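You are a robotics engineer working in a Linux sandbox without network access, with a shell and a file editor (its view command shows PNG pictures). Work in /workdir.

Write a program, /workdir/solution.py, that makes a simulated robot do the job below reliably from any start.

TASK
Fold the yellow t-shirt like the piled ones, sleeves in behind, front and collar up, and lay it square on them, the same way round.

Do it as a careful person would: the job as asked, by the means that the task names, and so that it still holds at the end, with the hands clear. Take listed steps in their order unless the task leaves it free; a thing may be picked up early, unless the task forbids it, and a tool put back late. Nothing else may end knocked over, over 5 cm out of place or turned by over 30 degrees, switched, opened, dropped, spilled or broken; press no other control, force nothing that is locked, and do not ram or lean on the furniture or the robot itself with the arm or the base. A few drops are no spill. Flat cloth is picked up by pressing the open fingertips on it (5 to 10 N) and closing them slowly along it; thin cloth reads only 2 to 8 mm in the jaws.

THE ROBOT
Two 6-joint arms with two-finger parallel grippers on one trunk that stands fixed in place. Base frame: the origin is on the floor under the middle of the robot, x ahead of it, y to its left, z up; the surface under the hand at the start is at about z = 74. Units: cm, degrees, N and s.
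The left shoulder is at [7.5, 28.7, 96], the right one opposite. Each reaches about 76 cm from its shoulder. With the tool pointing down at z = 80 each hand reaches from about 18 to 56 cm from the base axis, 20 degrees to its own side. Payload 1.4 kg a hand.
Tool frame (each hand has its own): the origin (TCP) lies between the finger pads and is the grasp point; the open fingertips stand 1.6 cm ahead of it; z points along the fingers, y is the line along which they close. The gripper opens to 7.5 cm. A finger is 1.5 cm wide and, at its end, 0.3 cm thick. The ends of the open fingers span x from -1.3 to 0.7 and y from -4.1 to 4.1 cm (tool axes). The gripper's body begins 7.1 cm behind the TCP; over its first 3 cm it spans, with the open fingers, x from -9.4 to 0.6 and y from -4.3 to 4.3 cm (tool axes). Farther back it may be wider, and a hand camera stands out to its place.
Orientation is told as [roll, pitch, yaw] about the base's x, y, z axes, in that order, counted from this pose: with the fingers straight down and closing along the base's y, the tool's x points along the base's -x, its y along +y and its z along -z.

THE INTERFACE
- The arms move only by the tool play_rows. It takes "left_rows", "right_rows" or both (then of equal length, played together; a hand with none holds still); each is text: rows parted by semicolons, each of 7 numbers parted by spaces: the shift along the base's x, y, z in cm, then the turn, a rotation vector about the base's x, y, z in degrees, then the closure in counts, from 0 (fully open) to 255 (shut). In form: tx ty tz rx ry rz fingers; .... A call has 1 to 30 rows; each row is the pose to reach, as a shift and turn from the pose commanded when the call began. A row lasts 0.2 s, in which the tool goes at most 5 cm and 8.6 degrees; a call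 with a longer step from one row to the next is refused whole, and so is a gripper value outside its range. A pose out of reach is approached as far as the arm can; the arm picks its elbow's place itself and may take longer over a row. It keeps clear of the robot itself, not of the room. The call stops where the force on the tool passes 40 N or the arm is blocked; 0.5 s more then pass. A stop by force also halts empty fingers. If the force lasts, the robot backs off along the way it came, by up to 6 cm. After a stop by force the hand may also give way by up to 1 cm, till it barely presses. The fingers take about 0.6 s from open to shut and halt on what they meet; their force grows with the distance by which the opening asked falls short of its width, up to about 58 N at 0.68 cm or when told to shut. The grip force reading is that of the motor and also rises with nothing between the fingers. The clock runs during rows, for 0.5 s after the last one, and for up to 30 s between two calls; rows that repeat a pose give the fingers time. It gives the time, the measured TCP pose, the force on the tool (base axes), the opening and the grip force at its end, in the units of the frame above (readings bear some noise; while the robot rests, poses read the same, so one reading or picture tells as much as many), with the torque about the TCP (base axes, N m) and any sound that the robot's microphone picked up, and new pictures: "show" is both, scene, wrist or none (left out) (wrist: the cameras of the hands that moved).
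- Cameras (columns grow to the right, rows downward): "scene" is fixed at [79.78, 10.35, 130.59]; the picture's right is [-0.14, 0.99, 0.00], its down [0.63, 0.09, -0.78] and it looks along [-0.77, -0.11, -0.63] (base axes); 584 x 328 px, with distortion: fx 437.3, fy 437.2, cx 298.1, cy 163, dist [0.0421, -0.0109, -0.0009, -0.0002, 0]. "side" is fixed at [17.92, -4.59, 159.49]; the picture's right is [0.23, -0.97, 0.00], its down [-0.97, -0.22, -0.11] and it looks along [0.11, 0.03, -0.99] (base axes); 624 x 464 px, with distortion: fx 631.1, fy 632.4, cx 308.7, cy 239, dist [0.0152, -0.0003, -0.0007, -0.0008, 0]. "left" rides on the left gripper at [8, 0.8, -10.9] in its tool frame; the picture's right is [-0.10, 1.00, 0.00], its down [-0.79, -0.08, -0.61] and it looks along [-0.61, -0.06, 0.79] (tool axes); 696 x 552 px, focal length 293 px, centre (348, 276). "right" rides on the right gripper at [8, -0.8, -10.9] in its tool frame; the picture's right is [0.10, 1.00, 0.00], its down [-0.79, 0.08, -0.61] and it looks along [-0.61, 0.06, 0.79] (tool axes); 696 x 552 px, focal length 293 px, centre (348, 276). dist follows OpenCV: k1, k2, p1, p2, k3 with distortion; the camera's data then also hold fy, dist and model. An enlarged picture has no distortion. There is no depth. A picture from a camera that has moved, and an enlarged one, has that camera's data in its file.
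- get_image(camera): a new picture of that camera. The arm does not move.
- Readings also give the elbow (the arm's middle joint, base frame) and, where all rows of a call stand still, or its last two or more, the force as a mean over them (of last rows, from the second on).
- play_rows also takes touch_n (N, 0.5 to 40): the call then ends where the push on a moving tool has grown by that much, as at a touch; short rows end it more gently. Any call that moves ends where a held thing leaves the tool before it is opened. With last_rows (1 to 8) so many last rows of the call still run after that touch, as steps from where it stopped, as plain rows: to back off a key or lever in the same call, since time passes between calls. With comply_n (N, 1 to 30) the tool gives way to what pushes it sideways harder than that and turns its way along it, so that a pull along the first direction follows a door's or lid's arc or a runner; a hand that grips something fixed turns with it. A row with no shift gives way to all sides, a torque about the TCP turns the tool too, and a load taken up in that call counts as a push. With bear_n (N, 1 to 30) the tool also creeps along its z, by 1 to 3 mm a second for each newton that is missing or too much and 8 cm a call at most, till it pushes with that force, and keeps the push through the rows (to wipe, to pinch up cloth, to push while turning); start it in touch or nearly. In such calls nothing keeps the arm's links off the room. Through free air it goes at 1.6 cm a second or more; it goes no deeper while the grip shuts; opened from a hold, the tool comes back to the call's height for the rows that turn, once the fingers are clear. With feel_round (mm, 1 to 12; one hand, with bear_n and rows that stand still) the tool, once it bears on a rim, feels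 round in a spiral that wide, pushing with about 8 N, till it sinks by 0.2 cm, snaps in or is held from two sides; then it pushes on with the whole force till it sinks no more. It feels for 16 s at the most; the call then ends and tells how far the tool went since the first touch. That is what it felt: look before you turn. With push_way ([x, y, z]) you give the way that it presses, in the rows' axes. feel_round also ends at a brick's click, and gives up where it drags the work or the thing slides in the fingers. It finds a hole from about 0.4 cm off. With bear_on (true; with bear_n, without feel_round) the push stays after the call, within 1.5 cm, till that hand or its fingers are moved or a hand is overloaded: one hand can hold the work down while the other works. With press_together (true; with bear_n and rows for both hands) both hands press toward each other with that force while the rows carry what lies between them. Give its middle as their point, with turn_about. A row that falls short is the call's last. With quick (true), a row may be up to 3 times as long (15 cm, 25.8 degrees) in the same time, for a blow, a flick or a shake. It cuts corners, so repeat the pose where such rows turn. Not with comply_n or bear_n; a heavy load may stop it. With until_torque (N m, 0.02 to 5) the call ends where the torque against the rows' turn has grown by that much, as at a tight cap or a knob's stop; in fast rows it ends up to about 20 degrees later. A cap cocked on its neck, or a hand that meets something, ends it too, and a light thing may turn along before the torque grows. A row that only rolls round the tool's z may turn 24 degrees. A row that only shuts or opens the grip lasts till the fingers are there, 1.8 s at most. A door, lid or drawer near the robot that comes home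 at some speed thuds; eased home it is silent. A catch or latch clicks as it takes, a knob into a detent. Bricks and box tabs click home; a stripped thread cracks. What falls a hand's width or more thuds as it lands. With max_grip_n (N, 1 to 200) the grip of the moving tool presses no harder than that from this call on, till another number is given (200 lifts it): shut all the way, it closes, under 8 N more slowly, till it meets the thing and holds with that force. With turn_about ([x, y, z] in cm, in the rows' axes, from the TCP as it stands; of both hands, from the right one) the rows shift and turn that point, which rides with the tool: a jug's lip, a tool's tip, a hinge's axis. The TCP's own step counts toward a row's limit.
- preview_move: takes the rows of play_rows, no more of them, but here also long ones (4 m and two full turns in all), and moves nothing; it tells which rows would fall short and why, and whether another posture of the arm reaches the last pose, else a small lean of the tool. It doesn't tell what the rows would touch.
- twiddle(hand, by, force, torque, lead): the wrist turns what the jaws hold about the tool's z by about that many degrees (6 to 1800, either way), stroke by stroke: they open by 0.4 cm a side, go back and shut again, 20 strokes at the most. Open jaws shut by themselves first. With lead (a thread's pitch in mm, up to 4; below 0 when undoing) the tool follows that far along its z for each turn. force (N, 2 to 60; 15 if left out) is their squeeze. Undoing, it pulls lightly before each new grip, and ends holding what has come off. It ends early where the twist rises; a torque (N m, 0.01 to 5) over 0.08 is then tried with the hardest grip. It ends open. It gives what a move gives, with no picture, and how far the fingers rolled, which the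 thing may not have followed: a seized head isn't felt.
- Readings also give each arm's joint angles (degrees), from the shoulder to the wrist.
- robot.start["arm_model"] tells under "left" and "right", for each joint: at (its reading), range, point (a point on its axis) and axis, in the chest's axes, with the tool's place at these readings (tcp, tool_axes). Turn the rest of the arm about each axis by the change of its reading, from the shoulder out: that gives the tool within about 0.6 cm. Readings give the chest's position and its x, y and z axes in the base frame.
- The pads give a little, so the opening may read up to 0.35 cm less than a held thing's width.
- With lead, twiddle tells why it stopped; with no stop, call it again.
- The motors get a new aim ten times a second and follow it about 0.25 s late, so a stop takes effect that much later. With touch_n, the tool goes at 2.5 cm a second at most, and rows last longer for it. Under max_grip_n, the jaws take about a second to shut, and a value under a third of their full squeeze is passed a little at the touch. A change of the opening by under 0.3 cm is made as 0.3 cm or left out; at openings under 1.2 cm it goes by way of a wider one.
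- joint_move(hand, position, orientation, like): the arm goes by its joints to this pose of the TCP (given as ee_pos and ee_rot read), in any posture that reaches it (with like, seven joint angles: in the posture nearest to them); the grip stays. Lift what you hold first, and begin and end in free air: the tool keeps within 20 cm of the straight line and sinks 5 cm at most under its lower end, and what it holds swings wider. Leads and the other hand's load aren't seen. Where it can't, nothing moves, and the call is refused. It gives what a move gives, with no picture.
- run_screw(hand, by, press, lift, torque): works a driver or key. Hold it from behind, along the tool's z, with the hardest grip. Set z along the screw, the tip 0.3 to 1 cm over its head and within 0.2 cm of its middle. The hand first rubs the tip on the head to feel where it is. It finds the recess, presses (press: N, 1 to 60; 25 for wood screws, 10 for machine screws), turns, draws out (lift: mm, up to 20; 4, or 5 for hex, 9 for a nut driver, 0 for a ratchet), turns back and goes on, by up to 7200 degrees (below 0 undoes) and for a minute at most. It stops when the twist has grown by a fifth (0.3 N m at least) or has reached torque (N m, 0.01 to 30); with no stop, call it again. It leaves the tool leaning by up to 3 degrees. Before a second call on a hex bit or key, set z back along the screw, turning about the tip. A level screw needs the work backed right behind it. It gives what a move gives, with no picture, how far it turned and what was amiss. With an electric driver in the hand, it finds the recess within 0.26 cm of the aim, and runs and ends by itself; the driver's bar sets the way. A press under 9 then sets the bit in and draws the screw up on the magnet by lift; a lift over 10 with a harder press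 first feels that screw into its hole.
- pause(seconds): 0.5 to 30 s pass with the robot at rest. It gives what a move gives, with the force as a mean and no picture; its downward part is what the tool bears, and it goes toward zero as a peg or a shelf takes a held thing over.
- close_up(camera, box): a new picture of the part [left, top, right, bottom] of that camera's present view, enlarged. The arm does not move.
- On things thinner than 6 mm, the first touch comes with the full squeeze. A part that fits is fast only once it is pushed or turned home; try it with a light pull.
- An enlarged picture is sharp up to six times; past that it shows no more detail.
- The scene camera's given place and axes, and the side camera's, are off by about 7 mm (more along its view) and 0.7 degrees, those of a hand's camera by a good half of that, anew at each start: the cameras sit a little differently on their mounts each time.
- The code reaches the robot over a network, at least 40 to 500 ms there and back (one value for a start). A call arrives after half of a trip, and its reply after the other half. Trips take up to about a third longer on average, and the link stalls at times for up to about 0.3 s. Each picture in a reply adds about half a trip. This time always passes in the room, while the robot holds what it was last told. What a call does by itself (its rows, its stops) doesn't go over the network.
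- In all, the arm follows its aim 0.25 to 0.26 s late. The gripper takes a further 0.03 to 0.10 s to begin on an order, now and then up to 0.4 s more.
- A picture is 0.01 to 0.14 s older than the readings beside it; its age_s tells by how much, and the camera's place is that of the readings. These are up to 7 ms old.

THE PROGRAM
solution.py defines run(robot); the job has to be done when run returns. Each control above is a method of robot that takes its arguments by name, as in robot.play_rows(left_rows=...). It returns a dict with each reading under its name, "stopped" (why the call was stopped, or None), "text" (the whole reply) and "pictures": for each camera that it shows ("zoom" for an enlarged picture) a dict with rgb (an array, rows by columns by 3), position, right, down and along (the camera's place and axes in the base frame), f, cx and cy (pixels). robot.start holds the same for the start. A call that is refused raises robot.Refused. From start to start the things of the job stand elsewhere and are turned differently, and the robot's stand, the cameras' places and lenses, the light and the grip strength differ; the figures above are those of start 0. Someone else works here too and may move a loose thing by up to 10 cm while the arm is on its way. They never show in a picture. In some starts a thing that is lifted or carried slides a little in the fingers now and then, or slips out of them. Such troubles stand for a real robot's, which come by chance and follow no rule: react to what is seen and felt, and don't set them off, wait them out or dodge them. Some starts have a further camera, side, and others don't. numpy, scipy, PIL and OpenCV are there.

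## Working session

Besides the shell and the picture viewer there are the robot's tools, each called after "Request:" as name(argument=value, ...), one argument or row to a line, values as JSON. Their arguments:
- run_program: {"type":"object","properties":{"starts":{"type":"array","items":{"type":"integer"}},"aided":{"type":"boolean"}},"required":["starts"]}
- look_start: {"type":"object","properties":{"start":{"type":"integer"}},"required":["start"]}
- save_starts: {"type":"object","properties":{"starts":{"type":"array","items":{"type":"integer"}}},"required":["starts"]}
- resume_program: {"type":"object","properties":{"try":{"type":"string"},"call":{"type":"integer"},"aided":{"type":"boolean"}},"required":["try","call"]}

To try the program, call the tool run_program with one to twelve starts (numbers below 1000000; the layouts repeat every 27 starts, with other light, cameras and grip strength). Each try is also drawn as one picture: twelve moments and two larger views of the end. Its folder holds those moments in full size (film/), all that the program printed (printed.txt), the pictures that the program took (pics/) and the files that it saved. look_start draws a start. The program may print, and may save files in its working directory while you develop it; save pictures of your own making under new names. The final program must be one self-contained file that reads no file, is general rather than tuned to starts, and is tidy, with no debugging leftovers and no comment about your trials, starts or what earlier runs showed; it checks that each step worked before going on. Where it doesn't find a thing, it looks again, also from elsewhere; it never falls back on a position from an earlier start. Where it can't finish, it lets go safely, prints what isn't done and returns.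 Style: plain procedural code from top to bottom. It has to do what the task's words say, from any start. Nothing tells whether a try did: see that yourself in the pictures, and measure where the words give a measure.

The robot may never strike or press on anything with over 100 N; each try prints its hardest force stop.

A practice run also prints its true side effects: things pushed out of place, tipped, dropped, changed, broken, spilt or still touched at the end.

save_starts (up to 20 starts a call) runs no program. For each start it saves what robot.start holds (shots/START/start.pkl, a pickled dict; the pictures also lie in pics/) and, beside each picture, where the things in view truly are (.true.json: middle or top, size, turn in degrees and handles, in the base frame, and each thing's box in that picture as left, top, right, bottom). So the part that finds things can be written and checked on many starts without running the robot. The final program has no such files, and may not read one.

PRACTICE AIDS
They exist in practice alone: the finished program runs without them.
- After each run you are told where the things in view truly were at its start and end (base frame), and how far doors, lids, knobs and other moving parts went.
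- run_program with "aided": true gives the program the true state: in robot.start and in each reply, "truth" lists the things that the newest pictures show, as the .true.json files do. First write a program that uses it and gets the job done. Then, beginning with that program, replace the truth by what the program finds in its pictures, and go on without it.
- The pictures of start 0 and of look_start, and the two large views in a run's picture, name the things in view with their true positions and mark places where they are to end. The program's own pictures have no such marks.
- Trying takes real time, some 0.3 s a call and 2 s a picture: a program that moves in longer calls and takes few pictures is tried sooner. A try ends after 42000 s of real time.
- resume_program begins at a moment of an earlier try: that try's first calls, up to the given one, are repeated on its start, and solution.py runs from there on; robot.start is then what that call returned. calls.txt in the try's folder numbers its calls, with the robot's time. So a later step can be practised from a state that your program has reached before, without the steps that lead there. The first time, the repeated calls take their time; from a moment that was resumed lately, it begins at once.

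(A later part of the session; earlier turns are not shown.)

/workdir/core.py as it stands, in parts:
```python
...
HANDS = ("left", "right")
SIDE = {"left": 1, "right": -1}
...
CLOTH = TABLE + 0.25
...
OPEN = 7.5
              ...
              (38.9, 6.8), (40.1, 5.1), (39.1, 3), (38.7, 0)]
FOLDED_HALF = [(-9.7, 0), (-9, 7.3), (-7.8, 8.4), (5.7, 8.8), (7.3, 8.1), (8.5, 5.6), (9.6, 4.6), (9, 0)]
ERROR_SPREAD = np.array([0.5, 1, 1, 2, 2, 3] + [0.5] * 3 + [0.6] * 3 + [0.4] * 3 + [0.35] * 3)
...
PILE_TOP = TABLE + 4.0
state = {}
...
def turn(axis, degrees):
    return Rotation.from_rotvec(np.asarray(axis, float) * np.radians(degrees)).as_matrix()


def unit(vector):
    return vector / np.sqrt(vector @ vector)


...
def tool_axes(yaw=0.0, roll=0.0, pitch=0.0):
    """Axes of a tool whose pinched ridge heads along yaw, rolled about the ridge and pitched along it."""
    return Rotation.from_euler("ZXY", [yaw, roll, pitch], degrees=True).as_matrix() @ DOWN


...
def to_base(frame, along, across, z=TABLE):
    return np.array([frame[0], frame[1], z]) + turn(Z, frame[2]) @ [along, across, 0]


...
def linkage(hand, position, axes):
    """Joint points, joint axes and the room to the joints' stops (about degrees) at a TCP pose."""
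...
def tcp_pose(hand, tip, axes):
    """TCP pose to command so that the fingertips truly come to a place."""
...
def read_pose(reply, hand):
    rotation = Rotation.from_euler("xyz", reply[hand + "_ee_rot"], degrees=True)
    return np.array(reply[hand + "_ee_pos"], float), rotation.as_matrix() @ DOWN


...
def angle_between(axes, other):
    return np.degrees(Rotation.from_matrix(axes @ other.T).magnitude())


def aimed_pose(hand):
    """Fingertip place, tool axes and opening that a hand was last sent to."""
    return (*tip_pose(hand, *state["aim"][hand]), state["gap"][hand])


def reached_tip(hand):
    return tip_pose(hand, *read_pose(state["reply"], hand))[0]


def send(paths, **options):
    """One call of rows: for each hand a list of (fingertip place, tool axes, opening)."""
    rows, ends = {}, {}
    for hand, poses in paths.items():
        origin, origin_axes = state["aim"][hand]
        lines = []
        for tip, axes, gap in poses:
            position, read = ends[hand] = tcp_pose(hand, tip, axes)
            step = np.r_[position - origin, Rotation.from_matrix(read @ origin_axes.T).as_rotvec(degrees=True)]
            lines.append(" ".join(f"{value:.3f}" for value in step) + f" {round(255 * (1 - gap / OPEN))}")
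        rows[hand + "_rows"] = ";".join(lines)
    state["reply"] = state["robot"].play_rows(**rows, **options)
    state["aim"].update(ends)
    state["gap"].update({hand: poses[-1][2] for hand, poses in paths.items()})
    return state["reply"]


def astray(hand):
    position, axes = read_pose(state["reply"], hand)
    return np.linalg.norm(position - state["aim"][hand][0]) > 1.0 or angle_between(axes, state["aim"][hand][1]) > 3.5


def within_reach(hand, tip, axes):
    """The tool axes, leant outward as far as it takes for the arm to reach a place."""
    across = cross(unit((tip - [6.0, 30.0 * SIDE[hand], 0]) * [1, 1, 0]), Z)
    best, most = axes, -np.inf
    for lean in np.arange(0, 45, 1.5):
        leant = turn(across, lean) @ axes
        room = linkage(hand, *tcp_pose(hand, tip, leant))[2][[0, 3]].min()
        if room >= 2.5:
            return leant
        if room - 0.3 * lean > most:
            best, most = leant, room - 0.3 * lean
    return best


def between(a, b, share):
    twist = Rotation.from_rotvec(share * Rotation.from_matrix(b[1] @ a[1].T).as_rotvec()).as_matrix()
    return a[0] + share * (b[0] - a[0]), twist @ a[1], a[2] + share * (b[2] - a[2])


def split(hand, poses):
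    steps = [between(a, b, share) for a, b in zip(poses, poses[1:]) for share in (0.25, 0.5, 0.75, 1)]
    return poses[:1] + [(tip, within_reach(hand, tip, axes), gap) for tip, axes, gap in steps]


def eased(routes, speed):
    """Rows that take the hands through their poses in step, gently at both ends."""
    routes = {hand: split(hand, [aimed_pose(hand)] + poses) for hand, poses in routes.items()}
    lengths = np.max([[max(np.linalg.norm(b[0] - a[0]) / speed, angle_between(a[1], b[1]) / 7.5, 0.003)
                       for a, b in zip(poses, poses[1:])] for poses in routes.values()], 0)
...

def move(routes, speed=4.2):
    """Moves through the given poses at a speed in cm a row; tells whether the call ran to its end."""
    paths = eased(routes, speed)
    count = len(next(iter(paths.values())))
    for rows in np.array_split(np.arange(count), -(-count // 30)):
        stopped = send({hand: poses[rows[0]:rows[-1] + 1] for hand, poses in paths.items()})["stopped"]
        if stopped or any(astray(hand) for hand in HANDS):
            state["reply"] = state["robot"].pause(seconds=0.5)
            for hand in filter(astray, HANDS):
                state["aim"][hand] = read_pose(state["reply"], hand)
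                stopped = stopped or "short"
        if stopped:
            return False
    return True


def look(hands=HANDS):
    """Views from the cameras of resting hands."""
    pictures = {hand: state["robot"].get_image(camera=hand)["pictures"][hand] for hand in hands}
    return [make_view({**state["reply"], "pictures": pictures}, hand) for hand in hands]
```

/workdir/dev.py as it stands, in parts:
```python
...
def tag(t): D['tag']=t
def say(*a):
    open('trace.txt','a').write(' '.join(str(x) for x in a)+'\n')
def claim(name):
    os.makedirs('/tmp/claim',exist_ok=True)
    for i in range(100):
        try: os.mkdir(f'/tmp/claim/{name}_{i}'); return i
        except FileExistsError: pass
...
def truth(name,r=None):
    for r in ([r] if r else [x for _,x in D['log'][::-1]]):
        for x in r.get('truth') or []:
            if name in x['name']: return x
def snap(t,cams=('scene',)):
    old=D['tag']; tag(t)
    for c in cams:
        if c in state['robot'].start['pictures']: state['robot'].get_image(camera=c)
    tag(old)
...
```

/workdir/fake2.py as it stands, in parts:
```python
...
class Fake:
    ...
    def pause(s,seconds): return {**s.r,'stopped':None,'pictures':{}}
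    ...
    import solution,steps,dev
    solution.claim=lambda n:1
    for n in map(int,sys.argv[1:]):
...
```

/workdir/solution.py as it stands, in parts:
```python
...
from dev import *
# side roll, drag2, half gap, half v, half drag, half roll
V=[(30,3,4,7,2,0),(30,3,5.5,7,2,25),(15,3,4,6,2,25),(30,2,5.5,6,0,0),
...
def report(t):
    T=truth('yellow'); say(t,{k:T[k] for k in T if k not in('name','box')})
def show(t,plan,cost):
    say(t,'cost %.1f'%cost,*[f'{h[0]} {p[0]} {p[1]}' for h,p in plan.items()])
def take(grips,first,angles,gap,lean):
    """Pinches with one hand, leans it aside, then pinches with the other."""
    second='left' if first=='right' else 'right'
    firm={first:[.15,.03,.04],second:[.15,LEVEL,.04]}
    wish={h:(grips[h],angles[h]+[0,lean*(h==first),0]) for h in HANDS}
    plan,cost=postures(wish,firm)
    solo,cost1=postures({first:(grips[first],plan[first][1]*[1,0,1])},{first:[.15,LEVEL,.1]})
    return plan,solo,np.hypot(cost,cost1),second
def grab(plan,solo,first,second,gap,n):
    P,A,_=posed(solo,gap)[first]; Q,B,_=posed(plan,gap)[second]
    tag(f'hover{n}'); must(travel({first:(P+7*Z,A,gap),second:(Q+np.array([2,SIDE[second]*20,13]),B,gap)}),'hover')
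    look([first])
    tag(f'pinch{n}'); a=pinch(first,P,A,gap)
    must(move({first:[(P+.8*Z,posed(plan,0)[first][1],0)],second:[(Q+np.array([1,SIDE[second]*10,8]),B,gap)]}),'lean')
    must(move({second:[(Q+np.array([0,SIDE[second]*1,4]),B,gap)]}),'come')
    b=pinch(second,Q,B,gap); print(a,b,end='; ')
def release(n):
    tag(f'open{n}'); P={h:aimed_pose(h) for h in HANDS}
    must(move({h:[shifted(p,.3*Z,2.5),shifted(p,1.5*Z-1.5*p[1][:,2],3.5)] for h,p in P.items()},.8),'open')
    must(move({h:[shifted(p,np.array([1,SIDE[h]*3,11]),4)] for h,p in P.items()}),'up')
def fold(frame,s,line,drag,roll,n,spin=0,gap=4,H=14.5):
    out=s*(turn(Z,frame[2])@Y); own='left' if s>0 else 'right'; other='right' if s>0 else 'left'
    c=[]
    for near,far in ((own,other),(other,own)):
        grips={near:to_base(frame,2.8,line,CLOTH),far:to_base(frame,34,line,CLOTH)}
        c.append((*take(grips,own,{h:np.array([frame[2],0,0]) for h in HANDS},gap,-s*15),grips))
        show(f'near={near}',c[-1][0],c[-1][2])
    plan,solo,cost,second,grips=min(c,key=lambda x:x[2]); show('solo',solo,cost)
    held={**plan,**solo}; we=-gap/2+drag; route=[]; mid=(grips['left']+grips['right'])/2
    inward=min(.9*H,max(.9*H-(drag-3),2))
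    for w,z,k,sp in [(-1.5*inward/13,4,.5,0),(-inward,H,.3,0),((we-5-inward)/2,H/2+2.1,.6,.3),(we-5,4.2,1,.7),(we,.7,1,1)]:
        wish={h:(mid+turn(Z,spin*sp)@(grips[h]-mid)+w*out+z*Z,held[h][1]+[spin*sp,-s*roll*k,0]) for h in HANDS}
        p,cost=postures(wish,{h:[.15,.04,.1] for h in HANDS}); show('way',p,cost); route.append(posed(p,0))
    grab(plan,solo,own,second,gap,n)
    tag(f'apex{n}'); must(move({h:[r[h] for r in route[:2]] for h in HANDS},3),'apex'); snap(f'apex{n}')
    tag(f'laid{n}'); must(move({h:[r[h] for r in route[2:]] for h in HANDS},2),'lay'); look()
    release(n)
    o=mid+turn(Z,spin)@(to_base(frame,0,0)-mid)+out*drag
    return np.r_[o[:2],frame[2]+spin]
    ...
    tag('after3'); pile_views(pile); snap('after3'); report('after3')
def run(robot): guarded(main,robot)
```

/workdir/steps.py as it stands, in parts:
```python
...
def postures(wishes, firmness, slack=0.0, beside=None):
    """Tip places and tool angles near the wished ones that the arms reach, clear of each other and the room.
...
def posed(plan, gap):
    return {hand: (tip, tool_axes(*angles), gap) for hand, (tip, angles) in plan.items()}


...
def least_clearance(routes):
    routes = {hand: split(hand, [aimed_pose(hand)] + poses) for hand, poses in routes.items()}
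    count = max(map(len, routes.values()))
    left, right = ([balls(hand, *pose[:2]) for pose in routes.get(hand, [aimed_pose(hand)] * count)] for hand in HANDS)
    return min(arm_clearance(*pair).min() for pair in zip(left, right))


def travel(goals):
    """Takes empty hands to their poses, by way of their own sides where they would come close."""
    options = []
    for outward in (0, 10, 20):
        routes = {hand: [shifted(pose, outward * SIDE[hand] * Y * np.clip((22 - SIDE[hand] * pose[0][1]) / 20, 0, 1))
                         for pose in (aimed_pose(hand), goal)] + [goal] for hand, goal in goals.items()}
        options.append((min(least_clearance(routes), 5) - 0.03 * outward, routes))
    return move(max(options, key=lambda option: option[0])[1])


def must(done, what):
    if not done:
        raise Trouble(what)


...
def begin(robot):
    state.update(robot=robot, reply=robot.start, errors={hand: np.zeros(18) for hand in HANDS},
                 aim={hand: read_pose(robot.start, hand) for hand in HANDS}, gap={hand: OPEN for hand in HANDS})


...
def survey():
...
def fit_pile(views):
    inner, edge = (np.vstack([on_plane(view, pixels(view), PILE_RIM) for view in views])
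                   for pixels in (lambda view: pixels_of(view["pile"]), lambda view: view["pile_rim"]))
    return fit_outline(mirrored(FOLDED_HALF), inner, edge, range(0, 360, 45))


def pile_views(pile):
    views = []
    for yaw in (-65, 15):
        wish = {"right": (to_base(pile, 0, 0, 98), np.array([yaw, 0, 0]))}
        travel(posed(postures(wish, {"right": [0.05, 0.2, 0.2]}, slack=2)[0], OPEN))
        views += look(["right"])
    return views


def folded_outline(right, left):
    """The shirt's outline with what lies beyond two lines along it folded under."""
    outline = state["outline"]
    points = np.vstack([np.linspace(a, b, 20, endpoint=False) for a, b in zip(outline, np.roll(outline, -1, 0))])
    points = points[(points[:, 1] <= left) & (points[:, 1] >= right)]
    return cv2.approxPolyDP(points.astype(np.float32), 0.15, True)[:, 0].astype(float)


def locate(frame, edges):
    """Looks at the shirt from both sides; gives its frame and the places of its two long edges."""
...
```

```bash
cd /workdir; python3 - <<'E'
s=open('core.py').read()
a=s.index('def astray(hand):'); b=s.index('def between(a, b, share):')
s=s[:a]+'''def within_reach(hand, tip, axes):
    """The tool axes, turned as little as it takes for the arm to reach a place."""
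    def turned(twist):
        return Rotation.from_rotvec(twist, degrees=True).as_matrix() @ axes

    def lacks(twist):
        return np.r_[0.05 * twist, np.maximum(3.5 - linkage(hand, *tcp_pose(hand, tip, turned(twist)))[2], 0)]

    if not lacks(np.zeros(3)).any():
        return axes
    return turned(least_squares(lacks, np.zeros(3), x_scale=5, max_nfev=15, ftol=1e-3).x)


'''+s[b:]
a=s.index('def move(routes'); b=s.index('def look(')
s=s[:a]+'''def cut_short(reply):
    """Whether a call ended early; if so, the hands' aims become their measured poses."""
    if not reply["stopped"] and "out of reach" not in reply["text"]:
        return False
    state["reply"] = state["robot"].pause(seconds=0.5)
    state["aim"].update({hand: read_pose(state["reply"], hand) for hand in state["moved"]})
    return True


def move(routes, speed=4.2, attempts=3):
    """Moves through the given poses at a speed in cm a row; tells whether the hands got to the end."""
    paths = eased(routes, speed)
    count = len(next(iter(paths.values())))
    for rows in np.array_split(np.arange(count), -(-count // 30)):
        reply = send({hand: poses[rows[0]:rows[-1] + 1] for hand, poses in paths.items()})
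        if not cut_short(reply):
            continue
        off = np.sum([[np.linalg.norm(tip - reached_tip(hand)) + angle_between(axes, aimed_pose(hand)[1]) / 8
                       for tip, axes, _ in poses] for hand, poses in paths.items()], 0)
        if off[-1] < 2:
            return True
        rest = min(rows[off[rows].argmin()] + 3, count - 1)
        return (attempts > 1 and not reply["stopped"]
                and move({hand: poses[rest:] for hand, poses in paths.items()}, speed, attempts - 1))
    return True


'''+s[b:]
s=s.replace('''    state["aim"].update(ends)
''','''    state["aim"].update(ends)
    state["moved"] = list(paths)
''')
s=s.replace('''    steps = [between(a, b, share) for a, b in zip(poses, poses[1:]) for share in (0.25, 0.5, 0.75, 1)]
    return poses[:1] + [(tip, within_reach(hand, tip, axes), gap) for tip, axes, gap in steps]


def eased(routes, speed):
    """Rows that take the hands through their poses in step, gently at both ends."""
    routes = {hand: split(hand, [aimed_pose(hand)] + poses) for hand, poses in routes.items()}
''','''    steps = [between(a, b, share) for a, b, count in zip(poses, poses[1:], counts)
             for share in np.arange(1, count + 1) / count]
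    return poses[:1] + [(tip, within_reach(hand, tip, axes), gap) for tip, axes, gap in steps]


def detailed(routes):
    """Routes from where the hands are, in short steps that the arms can reach."""
    routes = {hand: [aimed_pose(hand)] + poses for hand, poses in routes.items()}
    counts = np.max([[1 + int(max(np.linalg.norm(b[0] - a[0]) / 5, angle_between(a[1], b[1]) / 15))
                      for a, b in zip(poses, poses[1:])] for poses in routes.values()], 0)
    return {hand: split(hand, poses, counts) for hand, poses in routes.items()}


def eased(routes, speed):
    """Rows that take the hands through their poses in step, gently at both ends."""
    routes = detailed(routes)
''').replace("def split(hand, poses):","def split(hand, poses, counts):")
s=s.replace("FOLDED_HALF = [(-9.7, 0), (-9, 7.3), (-7.8, 8.4), (5.7, 8.8), (7.3, 8.1), (8.5, 5.6), (9.6, 4.6), (9, 0)]","FOLDED_HALF = [(-10, 0), (-9.3, 7.5), (-8, 8.7), (5.9, 9.1), (7.5, 8.4), (8.8, 5.8), (9.9, 4.7), (9.3, 0)]")
open('core.py','w').write(s)
s=open('steps.py').read()
s=s.replace("routes = {hand: split(hand, [aimed_pose(hand)] + poses) for hand, poses in routes.items()}","routes = detailed(routes)")
s=s.replace('''        options.append((min(least_clearance(routes), 5) - 0.03 * outward, routes))
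''','''        options.append((least_clearance(routes) - 0.03 * outward, routes))
        if options[-1][0] > 4:
            break
''')
a=s.index('def pile_views'); b=s.index('def folded_outline')
s=s[:a]+'''def pile_views(pile):
    """Two views of the pile from the right hand, with the pile clear of the fingers."""
    views = []
    for yaw in (-65, 15):
        angles = np.array([yaw, 0, 0])
        for _ in range(2):
            tip = to_base(pile, 0, 0, PILE_TOP) + tool_axes(*angles) @ [1.5, 0, -22]
            tip, angles = postures({"right": (tip, angles)}, {"right": [0.05, 0.1, 0.1]})[0]["right"]
        travel({"right": (tip, tool_axes(*angles), OPEN)})
        views += look(["right"])
    return views


'''+s[b:]
open('steps.py','w').write(s)

s=open('solution.py').read()
a=s.index('# side roll'); b=s.index('LEVEL')
s=s[:a]+'''K='F1 F2 taper d2 H2 nearscale hgap hv stretch inplane hdrag'.split()
V=[(7.2,8.4,.6,3,14.5,1,5.5,6,0,0,2),(7.2,8.4,.6,6,13.5,.65,7.3,6,1.5,0,2),(7.2,8.4,.6,3,13.5,.65,5.5,4.5,1.5,20,2),
   (7.2,8.4,.6,6,14.5,1,7.3,4.5,0,20,2),(7.8,8.4,0,6,14.5,.65,5.5,6,1.5,20,0),(7.8,8.4,0,3,13.5,1,7.3,6,0,20,0),
   (7.8,8.4,0,6,13.5,1,5.5,4.5,1.5,0,0),(7.8,8.4,0,3,14.5,.65,7.3,4.5,0,0,0),(7.2,7.8,1.2,6,14.5,.65,5.5,6,0,0,4),
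   (7.2,7.8,1.2,3,14,1,7.3,6,1.5,20,4),(7.2,7.8,0,4.5,14,.65,4,6,2.5,0,2),(7.8,8.8,0,4.5,14,.65,7.3,6.8,1,30,2)]
'''+s[b:]
a=s.index('def fold('); b=s.index('def run(')
s=s[:a]+'''def fold(frame,s,line,taper,drag,H,scale,n,gap=4,roll=25):
    out=s*(turn(Z,frame[2])@Y); own='left' if s>0 else 'right'; other='right' if s>0 else 'left'
    c=[]
    for near,far in ((own,other),(other,own)):
        grips={near:to_base(frame,2.8,s*(line+taper),CLOTH),far:to_base(frame,34,s*line,CLOTH)}
        c.append((*take(grips,own,{h:np.array([frame[2],0,0]) for h in HANDS},gap,-s*15),grips,near,far))
        show(f'near={near}',c[-1][0],c[-1][2])
    plan,solo,cost,second,grips,near,far=min(c,key=lambda x:x[2]); show('solo',solo,cost)
    held={**plan,**solo}; we=-gap/2+drag; route=[]; span=np.linalg.norm(grips[near]-grips[far])
    inward=.9*H
    for w,z,k,share in [(-1.5,4,.5,1),(-inward,H,.3,scale),((we-5-inward)/2,H/2+2.1,.6,scale),(we-5,4.2,1,1),(we,.7,1,1)]:
        tips={far:grips[far]+w*out+z*Z,near:grips[near]+(w*share if w<0 else w)*out+z*share*Z}
        tips[near]=tips[far]+span*unit(tips[near]-tips[far])
        wish={h:(tips[h],held[h][1]+[0,-s*roll*k,0]) for h in HANDS}
        p,cost=postures(wish,{h:[.15,.04,.1] for h in HANDS}); show('way',p,cost); route.append(posed(p,0))
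    grab(plan,solo,own,second,gap,n)
    tag(f'apex{n}'); must(move({h:[r[h] for r in route[:2]] for h in HANDS},3),'apex'); snap(f'apex{n}')
    tag(f'laid{n}'); must(move({h:[r[h] for r in route[2:]] for h in HANDS},2),'lay')
    release(n)
    o=to_base(frame,0,0)+out*drag
    return np.r_[o[:2],frame[2]]
def carry(frame,edges,pile,gap,v,drag,stretch,inplane,roll=20):
    mid=sum(edges)/2; uf=18.9
    grips={h:to_base(frame,uf,mid+SIDE[h]*v,CLOTH+.3) for h in HANDS}
    plan,solo,cost,second=take(grips,'left',{'left':np.array([frame[2]-90,0,-35]),'right':np.array([frame[2]-90,0,20])},gap,0)
    show('half',plan,cost); held={**plan,**solo}; hang=40.1-uf-gap/2; end=-10.3+gap/2; route=[]
    here=np.r_[to_base(frame,uf,mid)[:2],frame[2]]
    start=np.r_[to_base(pile,end+hang+drag,0)[:2],pile[2]]
    way=[(here,0,CLOTH+5,0,.3),(here,0,PILE_TOP+hang+1.5,0,1),((here+start)/2,0,PILE_TOP+hang+2,0,1),(start,0,PILE_TOP+hang+1.5,0,1)]
    way+=[(pile,end+(hang+drag)*a,PILE_TOP+z,k,1) for a,z,k in ((.65,.8*hang,.2),(.35,.47*hang,.5),(.13,4.5,1),(0,2.2,1))]
    for f,u,z,k,t in way:
        wish={h:(to_base(f,u,SIDE[h]*(v+t*stretch/2),z),held[h][1]+[f[2]-frame[2],roll*k,-SIDE[h]*inplane*t]) for h in HANDS}
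        p,cost=postures(wish,{h:[.08,.06,.06] for h in HANDS},slack=.8); show('way',p,cost); say('  off',p['left'][0]-wish['left'][0]); route.append(posed(p,0))
    grab(plan,solo,'left',second,gap,3)
    tag('apex3'); must(move({h:[r[h] for r in route[:2]] for h in HANDS},2.5),'apex'); snap('apex3')
    tag('over3'); must(move({h:[r[h] for r in route[2:4]] for h in HANDS},2.5),'over'); look(['right'])
    tag('laid3'); must(move({h:[r[h] for r in route[4:]] for h in HANDS},2),'lay')
    release(3)
def main(robot):
    k=claim('e'); P=dict(zip(K,V[k%12])); say('variant',k,V[k%12]); print(k,end=' ')
    begin(robot); tag('survey')
    frame,worst,views=survey(); say('frame',frame,'worst',worst)
    pile,_=fit_pile(views[1::2]); tag('pile'); pile,miss=fit_pile(pile_views(pile)); pile[2]=(pile[2]+180)%360-180
    B=truth('blue'); say('pile',pile,np.percentile(abs(miss),[50,90]),B['centre'],B['yaw']+90)
    y=to_base(frame,20,0)[1]; s=-1 if y>-1 else 1; edges=[-30,30]
    drag=np.clip(y+4,7,13) if s<0 else 6
    frame=fold(frame,s,P['F1'],P['taper'],drag,23.7-P['F1'],P['nearscale'],1); edges[s>0]=s*P['F1']
    tag('after1'); frame,edges,m=locate(frame,edges); say('located',frame,edges,m)
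    s=-s; frame=fold(frame,s,P['F2'],P['taper'],P['d2'],P['H2'],P['nearscale'],2); edges[s>0]=s*P['F2']
    tag('after2'); frame,edges,m=locate(frame,edges); say('located',frame,edges,m)
    carry(frame,edges,pile,P['hgap'],P['hv'],P['hdrag'],P['stretch'],P['inplane'])
    tag('away'); must(move({'left':[(np.array([34,5,95.]),tool_axes(-60),OPEN)]}),'away')
    tag('after3'); pile_views(pile); report('after3')
'''+s[b:]
s=s.replace("print(a,b,end='; ')","say('held',a,b)")
open('solution.py','w').write(s)
E
cat > fk.sh <<'E'
#!/bin/bash
# dry run on two cores
sed 's#/tmp/fk#/tmp/fk2#' fake.py > fake2.py
A=(); B=(); i=0; for n in "$@"; do if ((i++%2)); then B+=($n); else A+=($n); fi; done
python3 fake.py ${A[@]} > /tmp/a.txt 2>&1 & python3 fake2.py ${B[@]} > /tmp/b.txt 2>&1; wait
cp /tmp/fk2/trace?*.txt /tmp/fk/ 2>/dev/null; rm -f /tmp/fk2/trace?*.txt; cat /tmp/a.txt /tmp/b.txt | cut -c1-220
E
chmod +x fk.sh; sed -i 's/solution.claim=lambda n:1/solution.claim=lambda _:n/' fake.py; time ./fk.sh 0 1 2 4 5 6 9 10 17 18 19 20 22 23 24 11
```

```text
0 0 room 2 time 106 {}
2 2 room 1 time 106 {}
5 5 room 1 time 106 {}
9 9 room 2 time 106 {}
17 17 room 1 time 106 {}
19 19 room 1 time 105 {'open3:arm': 3.1}
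22 22 room 1 time 106 {}
24 24 room 1 time 106 {}
1 1 room 1 time 106 {'open3:arm': 3.3}
4 4 room 1 time 107 {}
6 6 room 2 time 105 {}
10 10 room 1 time 108 {'after1:jl0': 1.0}
18 18 room 1 time 106 {'open3:arm': 3.5}
20 20 room 1 time 108 {}
23 23 room 1 time 106 {}
11 11 room 2 time 106 {}
real	0m35.489s
user	1m8.006s
sys	0m0.758s
```

Request:
run_program(
  starts=[17,18,22,0,1,4,5,9,23,24,19,20],
  aided=true,
)

```text
start 17: the program ran to its end; ended at 139 s after 67 calls; force stops 0; side effects: kid tee is still touched; picture: runs/010_start17/film.png
truly, at the start (base frame, cm): yellow t-shirt middle [43.7, 5.1, 74.2], its own corners (two of the hem, then the upper outer ends) [[24.7, 22.0, 74.2], [21.8, -8.0, 74.2], [51.5, -18.8, 74.3], [55.9, 27.0, 74.3]], the middle of its top edge [61.6, 3.3, 74.2], 100% lying open; folded blue t-shirt middle [34.4, -38.4, 77.0], turned -92.0 degrees; folded red t-shirt middle [35.0, -37.9, 75.0], turned -94.0 degrees; washing basket middle [51.8, 44.8, 77.5], turned -90.0 degrees
truly, at the end (base frame, cm): yellow t-shirt middle [44.0, -5.0, 89.6], its own corners (two of the hem, then the upper outer ends) [[41.9, 1.6, 79.4], [42.2, -7.4, 82.0], [46.2, -5.2, 83.3], [43.7, -1.2, 80.6]], the middle of its top edge [46.3, -8.1, 80.1], 14% lying open; folded blue t-shirt middle [34.4, -38.4, 77.0], turned -92.0 degrees; folded red t-shirt middle [35.0, -37.9, 75.0], turned -94.0 degrees
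1 over3 core.Trouble: over

start 18: the program ran to its end; ended at 129 s after 71 calls; force stops 0; side effects: none; picture: runs/010_start18/film.png
truly, at the start (base frame, cm): yellow t-shirt middle [43.2, 5.8, 74.2], its own corners (two of the hem, then the upper outer ends) [[21.8, 19.7, 74.2], [23.6, -10.4, 74.2], [54.6, -16.5, 74.3], [51.9, 29.4, 74.3]], the middle of its top edge [61.2, 6.9, 74.2], 100% lying open; folded blue t-shirt middle [32.9, -37.8, 77.0], turned -72.0 degrees; folded red t-shirt middle [33.2, -36.7, 75.0], turned -74.0 degrees; washing basket middle [51.8, 49.8, 77.5], turned -90.0 degrees
truly, at the end (base frame, cm): yellow t-shirt middle [32.3, -39.0, 79.6], its own corners (two of the hem, then the upper outer ends) [[37.3, -35.1, 78.5], [40.0, -42.6, 79.1], [37.9, -39.4, 78.8], [37.4, -39.6, 79.2]], the middle of its top edge [41.8, -34.7, 78.2], 31% lying open; folded blue t-shirt middle [32.9, -37.8, 77.0], turned -72.0 degrees; folded red t-shirt middle [33.2, -36.7, 75.0], turned -74.0 degrees
6

start 22: the program ran to its end; ended at 142 s after 71 calls; force stops 0; side effects: none; picture: runs/010_start22/film.png
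truly, at the start (base frame, cm): yellow t-shirt middle [48.1, 5.1, 74.2], its own corners (two of the hem, then the upper outer ends) [[25.7, 17.2, 74.2], [29.8, -12.7, 74.2], [61.2, -16.3, 74.3], [54.9, 29.2, 74.3]], the middle of its top edge [65.9, 7.5, 74.2], 100% lying open; folded blue t-shirt middle [36.9, -35.7, 77.0], turned -75.0 degrees; folded red t-shirt middle [37.3, -34.7, 75.0], turned -78.0 degrees
truly, at the end (base frame, cm): yellow t-shirt middle [38.7, -36.2, 79.5], its own corners (two of the hem, then the upper outer ends) [[45.3, -28.7, 78.2], [47.4, -43.2, 76.6], [46.0, -35.6, 78.2], [44.6, -37.2, 79.9]], the middle of its top edge [46.6, -31.1, 77.8], 29% lying open; folded blue t-shirt middle [36.9, -35.7, 77.0], turned -75.0 degrees; folded red t-shirt middle [37.3, -34.7, 75.0], turned -78.0 degrees
5

start 0: the program ran to its end; ended at 135 s after 67 calls; force stops 0; side effects: kid tee is still touched; picture: runs/010_start0/film.png
truly, at the start (base frame, cm): yellow t-shirt middle [40.6, 5.2, 74.2], its own corners (two of the hem, then the upper outer ends) [[19.6, 19.6, 74.2], [20.6, -10.5, 74.2], [51.5, -17.4, 74.3], [49.9, 28.6, 74.3]], the middle of its top edge [58.6, 5.8, 74.2], 100% lying open; folded blue t-shirt middle [37.0, -39.2, 77.0], turned -66.0 degrees; folded red t-shirt middle [37.2, -38.2, 75.0], turned -68.0 degrees
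truly, at the end (base frame, cm): yellow t-shirt middle [44.3, -8.2, 91.1], its own corners (two of the hem, then the upper outer ends) [[51.9, -5.5, 87.8], [44.4, -2.8, 83.8], [47.0, -7.9, 83.4], [43.4, -10.1, 80.9]], the middle of its top edge [43.6, -10.2, 79.6], 12% lying open; folded blue t-shirt middle [37.0, -39.2, 77.0], turned -66.0 degrees; folded red t-shirt middle [37.2, -38.2, 75.0], turned -68.0 degrees
8 over3 core.Trouble: over

start 1: the program ran to its end; ended at 120 s after 67 calls; force stops 0; side effects: kid tee is still touched; picture: runs/010_start1/film.png
truly, at the start (base frame, cm): yellow t-shirt middle [39.9, 2.8, 74.2], its own corners (two of the hem, then the upper outer ends) [[20.2, 18.9, 74.2], [18.6, -11.1, 74.2], [48.7, -20.7, 74.3], [51.2, 25.2, 74.3]], the middle of its top edge [57.9, 1.8, 74.2], 100% lying open; folded blue t-shirt middle [33.4, -41.2, 77.0], turned -65.0 degrees; folded red t-shirt middle [33.6, -40.2, 75.0], turned -68.0 degrees; washing basket middle [46.8, 44.8, 77.5], turned -90.0 degrees
truly, at the end (base frame, cm): yellow t-shirt middle [40.4, -8.5, 91.8], its own corners (two of the hem, then the upper outer ends) [[42.5, -6.0, 82.4], [38.8, -8.8, 82.8], [39.6, -7.4, 85.7], [38.1, -11.7, 86.7]], the middle of its top edge [40.0, -11.7, 82.7], 10% lying open; folded blue t-shirt middle [33.4, -41.2, 77.0], turned -65.0 degrees; folded red t-shirt middle [33.6, -40.2, 75.0], turned -68.0 degrees
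4 over3 core.Trouble: over

start 4: the program ran to its end; ended at 143 s after 71 calls; force stops 0; side effects: none; picture: runs/010_start4/film.png
truly, at the start (base frame, cm): yellow t-shirt middle [46.0, 11.1, 74.2], its own corners (two of the hem, then the upper outer ends) [[23.5, 23.0, 74.2], [27.9, -6.8, 74.2], [59.3, -10.2, 74.3], [52.6, 35.3, 74.3]], the middle of its top edge [63.8, 13.7, 74.2], 100% lying open; folded blue t-shirt middle [42.8, -34.1, 77.0], turned -79.0 degrees; folded red t-shirt middle [43.2, -33.1, 75.0], turned -82.0 degrees; washing basket middle [56.8, 49.8, 77.5], turned -90.0 degrees
truly, at the end (base frame, cm): yellow t-shirt middle [43.7, -34.5, 79.5], its own corners (two of the hem, then the upper outer ends) [[48.9, -29.4, 78.4], [52.6, -40.0, 78.0], [54.2, -39.1, 77.6], [48.5, -34.7, 79.3]], the middle of its top edge [52.7, -30.4, 78.0], 30% lying open; folded blue t-shirt middle [42.8, -34.1, 77.0], turned -79.0 degrees; folded red t-shirt middle [43.2, -33.1, 75.0], turned -82.0 degrees
0

start 5: the simulator could not run this start; take another

start 9: the program ran to its end; ended at 140 s after 71 calls; force stops 0; side effects: none; picture: runs/010_start9/film.png
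truly, at the start (base frame, cm): yellow t-shirt middle [40.1, 7.8, 74.2], its own corners (two of the hem, then the upper outer ends) [[19.1, 22.2, 74.2], [20.1, -7.9, 74.2], [50.9, -14.8, 74.3], [49.4, 31.2, 74.3]], the middle of its top edge [58.1, 8.4, 74.2], 100% lying open; folded blue t-shirt middle [40.6, -34.9, 77.0], turned -85.0 degrees; folded red t-shirt middle [41.2, -34.1, 75.0], turned -87.0 degrees
truly, at the end (base frame, cm): yellow t-shirt middle [44.6, -39.5, 79.8], its own corners (two of the hem, then the upper outer ends) [[41.3, -31.8, 78.2], [47.2, -41.2, 78.3], [49.6, -36.8, 78.2], [49.8, -41.9, 76.1]], the middle of its top edge [52.0, -42.1, 74.3], 22% lying open; folded blue t-shirt middle [40.6, -34.9, 77.0], turned -85.0 degrees; folded red t-shirt middle [41.2, -34.1, 75.0], turned -87.0 degrees
11

start 23: the program ran to its end; ended at 132 s after 71 calls; force stops 0; side effects: none; picture: runs/010_start23/film.png
truly, at the start (base frame, cm): yellow t-shirt middle [43.9, 8.2, 74.2], its own corners (two of the hem, then the upper outer ends) [[22.3, 21.7, 74.2], [24.6, -8.3, 74.2], [55.7, -13.9, 74.3], [52.2, 32.0, 74.3]], the middle of its top edge [61.8, 9.6, 74.2], 100% lying open; folded blue t-shirt middle [40.2, -34.3, 77.0], turned -80.0 degrees; folded red t-shirt middle [40.7, -33.4, 75.0], turned -83.0 degrees
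truly, at the end (base frame, cm): yellow t-shirt middle [40.8, -34.1, 79.5], its own corners (two of the hem, then the upper outer ends) [[45.9, -26.3, 78.4], [49.3, -43.8, 78.5], [45.6, -37.2, 81.1], [48.7, -33.8, 78.2]], the middle of its top edge [50.1, -30.8, 77.5], 30% lying open; folded blue t-shirt middle [40.2, -34.3, 77.0], turned -80.0 degrees; folded red t-shirt middle [40.7, -33.4, 75.0], turned -83.0 degrees
9

start 24: the program ran to its end; ended at 132 s after 71 calls; force stops 0; side effects: none; picture: runs/010_start24/film.png
truly, at the start (base frame, cm): yellow t-shirt middle [42.7, 4.4, 74.2], its own corners (two of the hem, then the upper outer ends) [[20.2, 16.3, 74.2], [24.6, -13.5, 74.2], [56.0, -16.9, 74.3], [49.3, 28.6, 74.3]], the middle of its top edge [60.5, 7.0, 74.2], 100% lying open; folded blue t-shirt middle [35.1, -40.5, 77.0], turned -75.0 degrees; folded red t-shirt middle [35.5, -39.5, 75.0], turned -78.0 degrees
truly, at the end (base frame, cm): yellow t-shirt middle [35.7, -40.8, 79.4], its own corners (two of the hem, then the upper outer ends) [[40.7, -30.9, 78.0], [44.6, -45.5, 78.7], [45.7, -44.1, 78.1], [40.1, -36.1, 78.2]], the middle of its top edge [45.0, -37.9, 77.8], 33% lying open; folded blue t-shirt middle [35.1, -40.5, 77.0], turned -76.0 degrees; folded red t-shirt middle [35.5, -39.5, 75.0], turned -78.0 degrees
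10

start 19: the program ran to its end; ended at 160 s after 71 calls; force stops 0; side effects: none; picture: runs/010_start19/film.png
truly, at the start (base frame, cm): yellow t-shirt middle [41.2, 10.0, 74.2], its own corners (two of the hem, then the upper outer ends) [[18.0, 20.5, 74.2], [24.2, -8.9, 74.2], [55.8, -10.4, 74.3], [46.3, 34.6, 74.3]], the middle of its top edge [58.8, 13.7, 74.2], 100% lying open; folded blue t-shirt middle [32.9, -33.1, 77.0], turned -52.0 degrees; washing basket middle [46.8, 49.8, 77.5], turned -90.0 degrees; folded red t-shirt middle [32.8, -32.9, 75.0], turned -55.0 degrees
truly, at the end (base frame, cm): yellow t-shirt middle [33.9, -34.7, 79.7], its own corners (two of the hem, then the upper outer ends) [[36.4, -25.4, 78.5], [43.3, -33.5, 78.2], [34.3, -31.5, 79.1], [40.6, -36.4, 80.8]], the middle of its top edge [41.6, -28.4, 78.2], 27% lying open; folded blue t-shirt middle [32.9, -33.1, 77.0], turned -52.0 degrees; folded red t-shirt middle [32.8, -32.9, 75.0], turned -55.0 degrees
3

start 20: the program ran to its end; ended at 131 s after 62 calls; force stops 0; side effects: kid tee is still touched; picture: runs/010_start20/film.png
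truly, at the start (base frame, cm): yellow t-shirt middle [42.3, 14.3, 74.2], its own corners (two of the hem, then the upper outer ends) [[20.1, 26.8, 74.2], [23.7, -3.1, 74.2], [55.0, -7.4, 74.3], [49.6, 38.3, 74.3]], the middle of its top edge [60.2, 16.4, 74.2], 100% lying open; folded blue t-shirt middle [33.5, -26.7, 77.0], turned -121.0 degrees; folded red t-shirt middle [33.6, -26.2, 75.0], turned -124.0 degrees; washing basket middle [51.8, 54.8, 77.5], turned -90.0 degrees
truly, at the end (base frame, cm): yellow t-shirt middle [44.2, 2.5, 89.6], its own corners (two of the hem, then the upper outer ends) [[43.4, 6.3, 78.7], [41.7, -0.9, 80.0], [46.8, 1.4, 87.1], [44.4, 2.5, 83.1]], the middle of its top edge [48.5, 1.7, 80.6], 13% lying open; folded blue t-shirt middle [33.5, -26.7, 77.0], turned -121.0 degrees; folded red t-shirt middle [33.6, -26.2, 75.0], turned -124.0 degrees
7 over3 Refused: row 25 steps farther than a row can; nothing moved
```

```bash
cd /workdir; for s in 17 0 1 20; do echo == $s; grep -A19 '^half' runs/010_start$s/trace.txt | grep -v off | sed -n '1p;3,5p' | cut -c1-150; grep -A4 '\[over3\] play' runs/010_start$s/trace.txt | grep '!\|r tip' | cut -c1-220 | head -4; done; python3 ortho.py 10:17,18,22,0,1,4,9,23,24,19,20 after2 11; cp v.png v2.png;  python3 ortho.py 10:18,22,4,9,23,24,19 after3 7
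```

```text
== 17
half cost 1.6 l [43.6   8.2  74.55] [263.25  -0.   -35.02] r [42.19 -3.72 74.55] [272.64  -0.    35.2 ]
way cost 0.1 l [43.69  8.94 97.05] [263.25  -0.   -35.02] r [42.1  -4.47 97.05] [273.39  -0.05  35.39]
way cost 5.3 l [ 44.56 -25.2   97.55] [ 73.42 -78.86 -15.55] r [ 45.45 -11.73  97.55] [103.09 -18.14  16.32]
way cost 3.2 l [ 47.03 -31.91  97.05] [-80.79  15.25 -74.7 ] r [ 46.85 -45.41  97.05] [-88.9   18.7   21.45]
    r tip=[43.14 -6.91 96.1 ] rot=[-17.7, 40.0, -110.1] F=[4.9, -0.4, -0.2] gap=0.61 g=22.3
    ! right hand out of reach, approached as far as the arm can: row 9 (row 9: joint 6 at its end (1 is at the shoulder); short by 0.1 cm and 5.0 degrees)
    r tip=[43.34 -7.4  97.09] rot=[-31.3, 44.3, -121.9] F=[2.6, -0.4, -1.5] gap=0.61 g=21.7
    ! right hand out of reach, approached as far as the arm can: row 4 (row 4: joint 6 at its end (1 is at the shoulder); short by 0.3 cm and 3.0 degrees)
== 0
half cost 0.3 l [38.49  7.23 74.55] [272.78   0.   -38.88] r [39.07 -4.75 74.55] [272.79  -0.    24.55]
way cost 0.1 l [38.49  7.23 97.95] [272.78   0.   -39.5 ] r [39.07 -4.75 97.95] [272.8   -0.    25.28]
way cost 10.2 l [ 45.92 -19.83  98.45] [ 66.42 -38.4    5.63] r [42.96 -8.2  98.45] [144.12  -1.92  88.29]
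way cost 2.4 l [ 47.87 -27.76  97.95] [-62.58   3.09 -65.44] r [ 53.08 -38.57  97.95] [-70.72  22.76   7.97]
    r tip=[41.26 -7.08 96.3 ] rot=[81.1, 21.8, -83.9] F=[-1.1, -2.9, 0.0] gap=0.49 g=58.5
    ! right hand out of reach, approached as far as the arm can: row 17 (row 17: joint 6 at its end (1 is at the shoulder); short by 0.2 cm and 8.0 degrees)
    r tip=[41.95 -6.74 98.7 ] rot=[90.4, 23.9, -104.7] F=[-1.0, -3.5, -1.3] gap=0.49 g=57.9
    ! right hand out of reach, approached as far as the arm can: row 5 (row 5: joint 4 at its end (1 is at the shoulder); short by 0.2 cm and 4.0 degrees)
== 1
half cost 0.8 l [38.86  6.7  74.55] [268.06   0.   -35.25] r [38.46 -5.29 74.55] [272.28  -0.    31.07]
way cost 0.0 l [38.89  7.45 97.95] [268.06   0.   -55.25] r [38.43 -6.04 97.95] [272.28  -0.    51.07]
way cost 9.0 l [ 41.21 -23.26  98.45] [ 55.33 -36.49  21.26] r [ 38.45 -10.04  98.45] [146.54 -12.27  87.2 ]
way cost 2.8 l [ 40.38 -30.99  97.95] [-64.26   0.35 -62.43] r [ 46.2  -43.17  97.95] [-74.6   26.76  18.85]
    r tip=[37.91 -8.16 97.02] rot=[41.5, 42.5, -71.3] F=[2.0, -2.1, 0.1] gap=0.47 g=56.1
    ! right hand out of reach, approached as far as the arm can: row 12 (row 12: joint 6 at its end (1 is at the shoulder); short by 0.3 cm and 9.0 degrees)
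    r tip=[38.67 -8.5  97.84] rot=[45.3, 38.8, -71.1] F=[-6.0, -2.5, -1.4] gap=0.47 g=55.8
    ! right hand out of reach, approached as far as the arm can: row 7 (row 7: joint 6 at its end (1 is at the shoulder); short by 0.2 cm and 7.0 degrees)
== 20
half cost 0.6 l [42.98  7.59 74.55] [275.28  -0.   -43.08] r [43.81 -1.37 74.55] [275.28   0.    30.51]
way cost 0.1 l [42.98  7.59 97.05] [275.28  -0.   -43.98] r [43.81 -1.37 97.05] [275.28  -0.    31.68]
way cost 7.0 l [ 41.63 -18.27  97.55] [ 45.65 -33.23 -15.25] r [43.65 -9.5  97.55] [ 81.6  -90.98  21.4 ]
way cost 2.6 l [ 44.57 -28.38  97.05] [-106.69   32.91  -59.61] r [ 39.9  -36.07  97.05] [-121.24   -0.     30.51]
```

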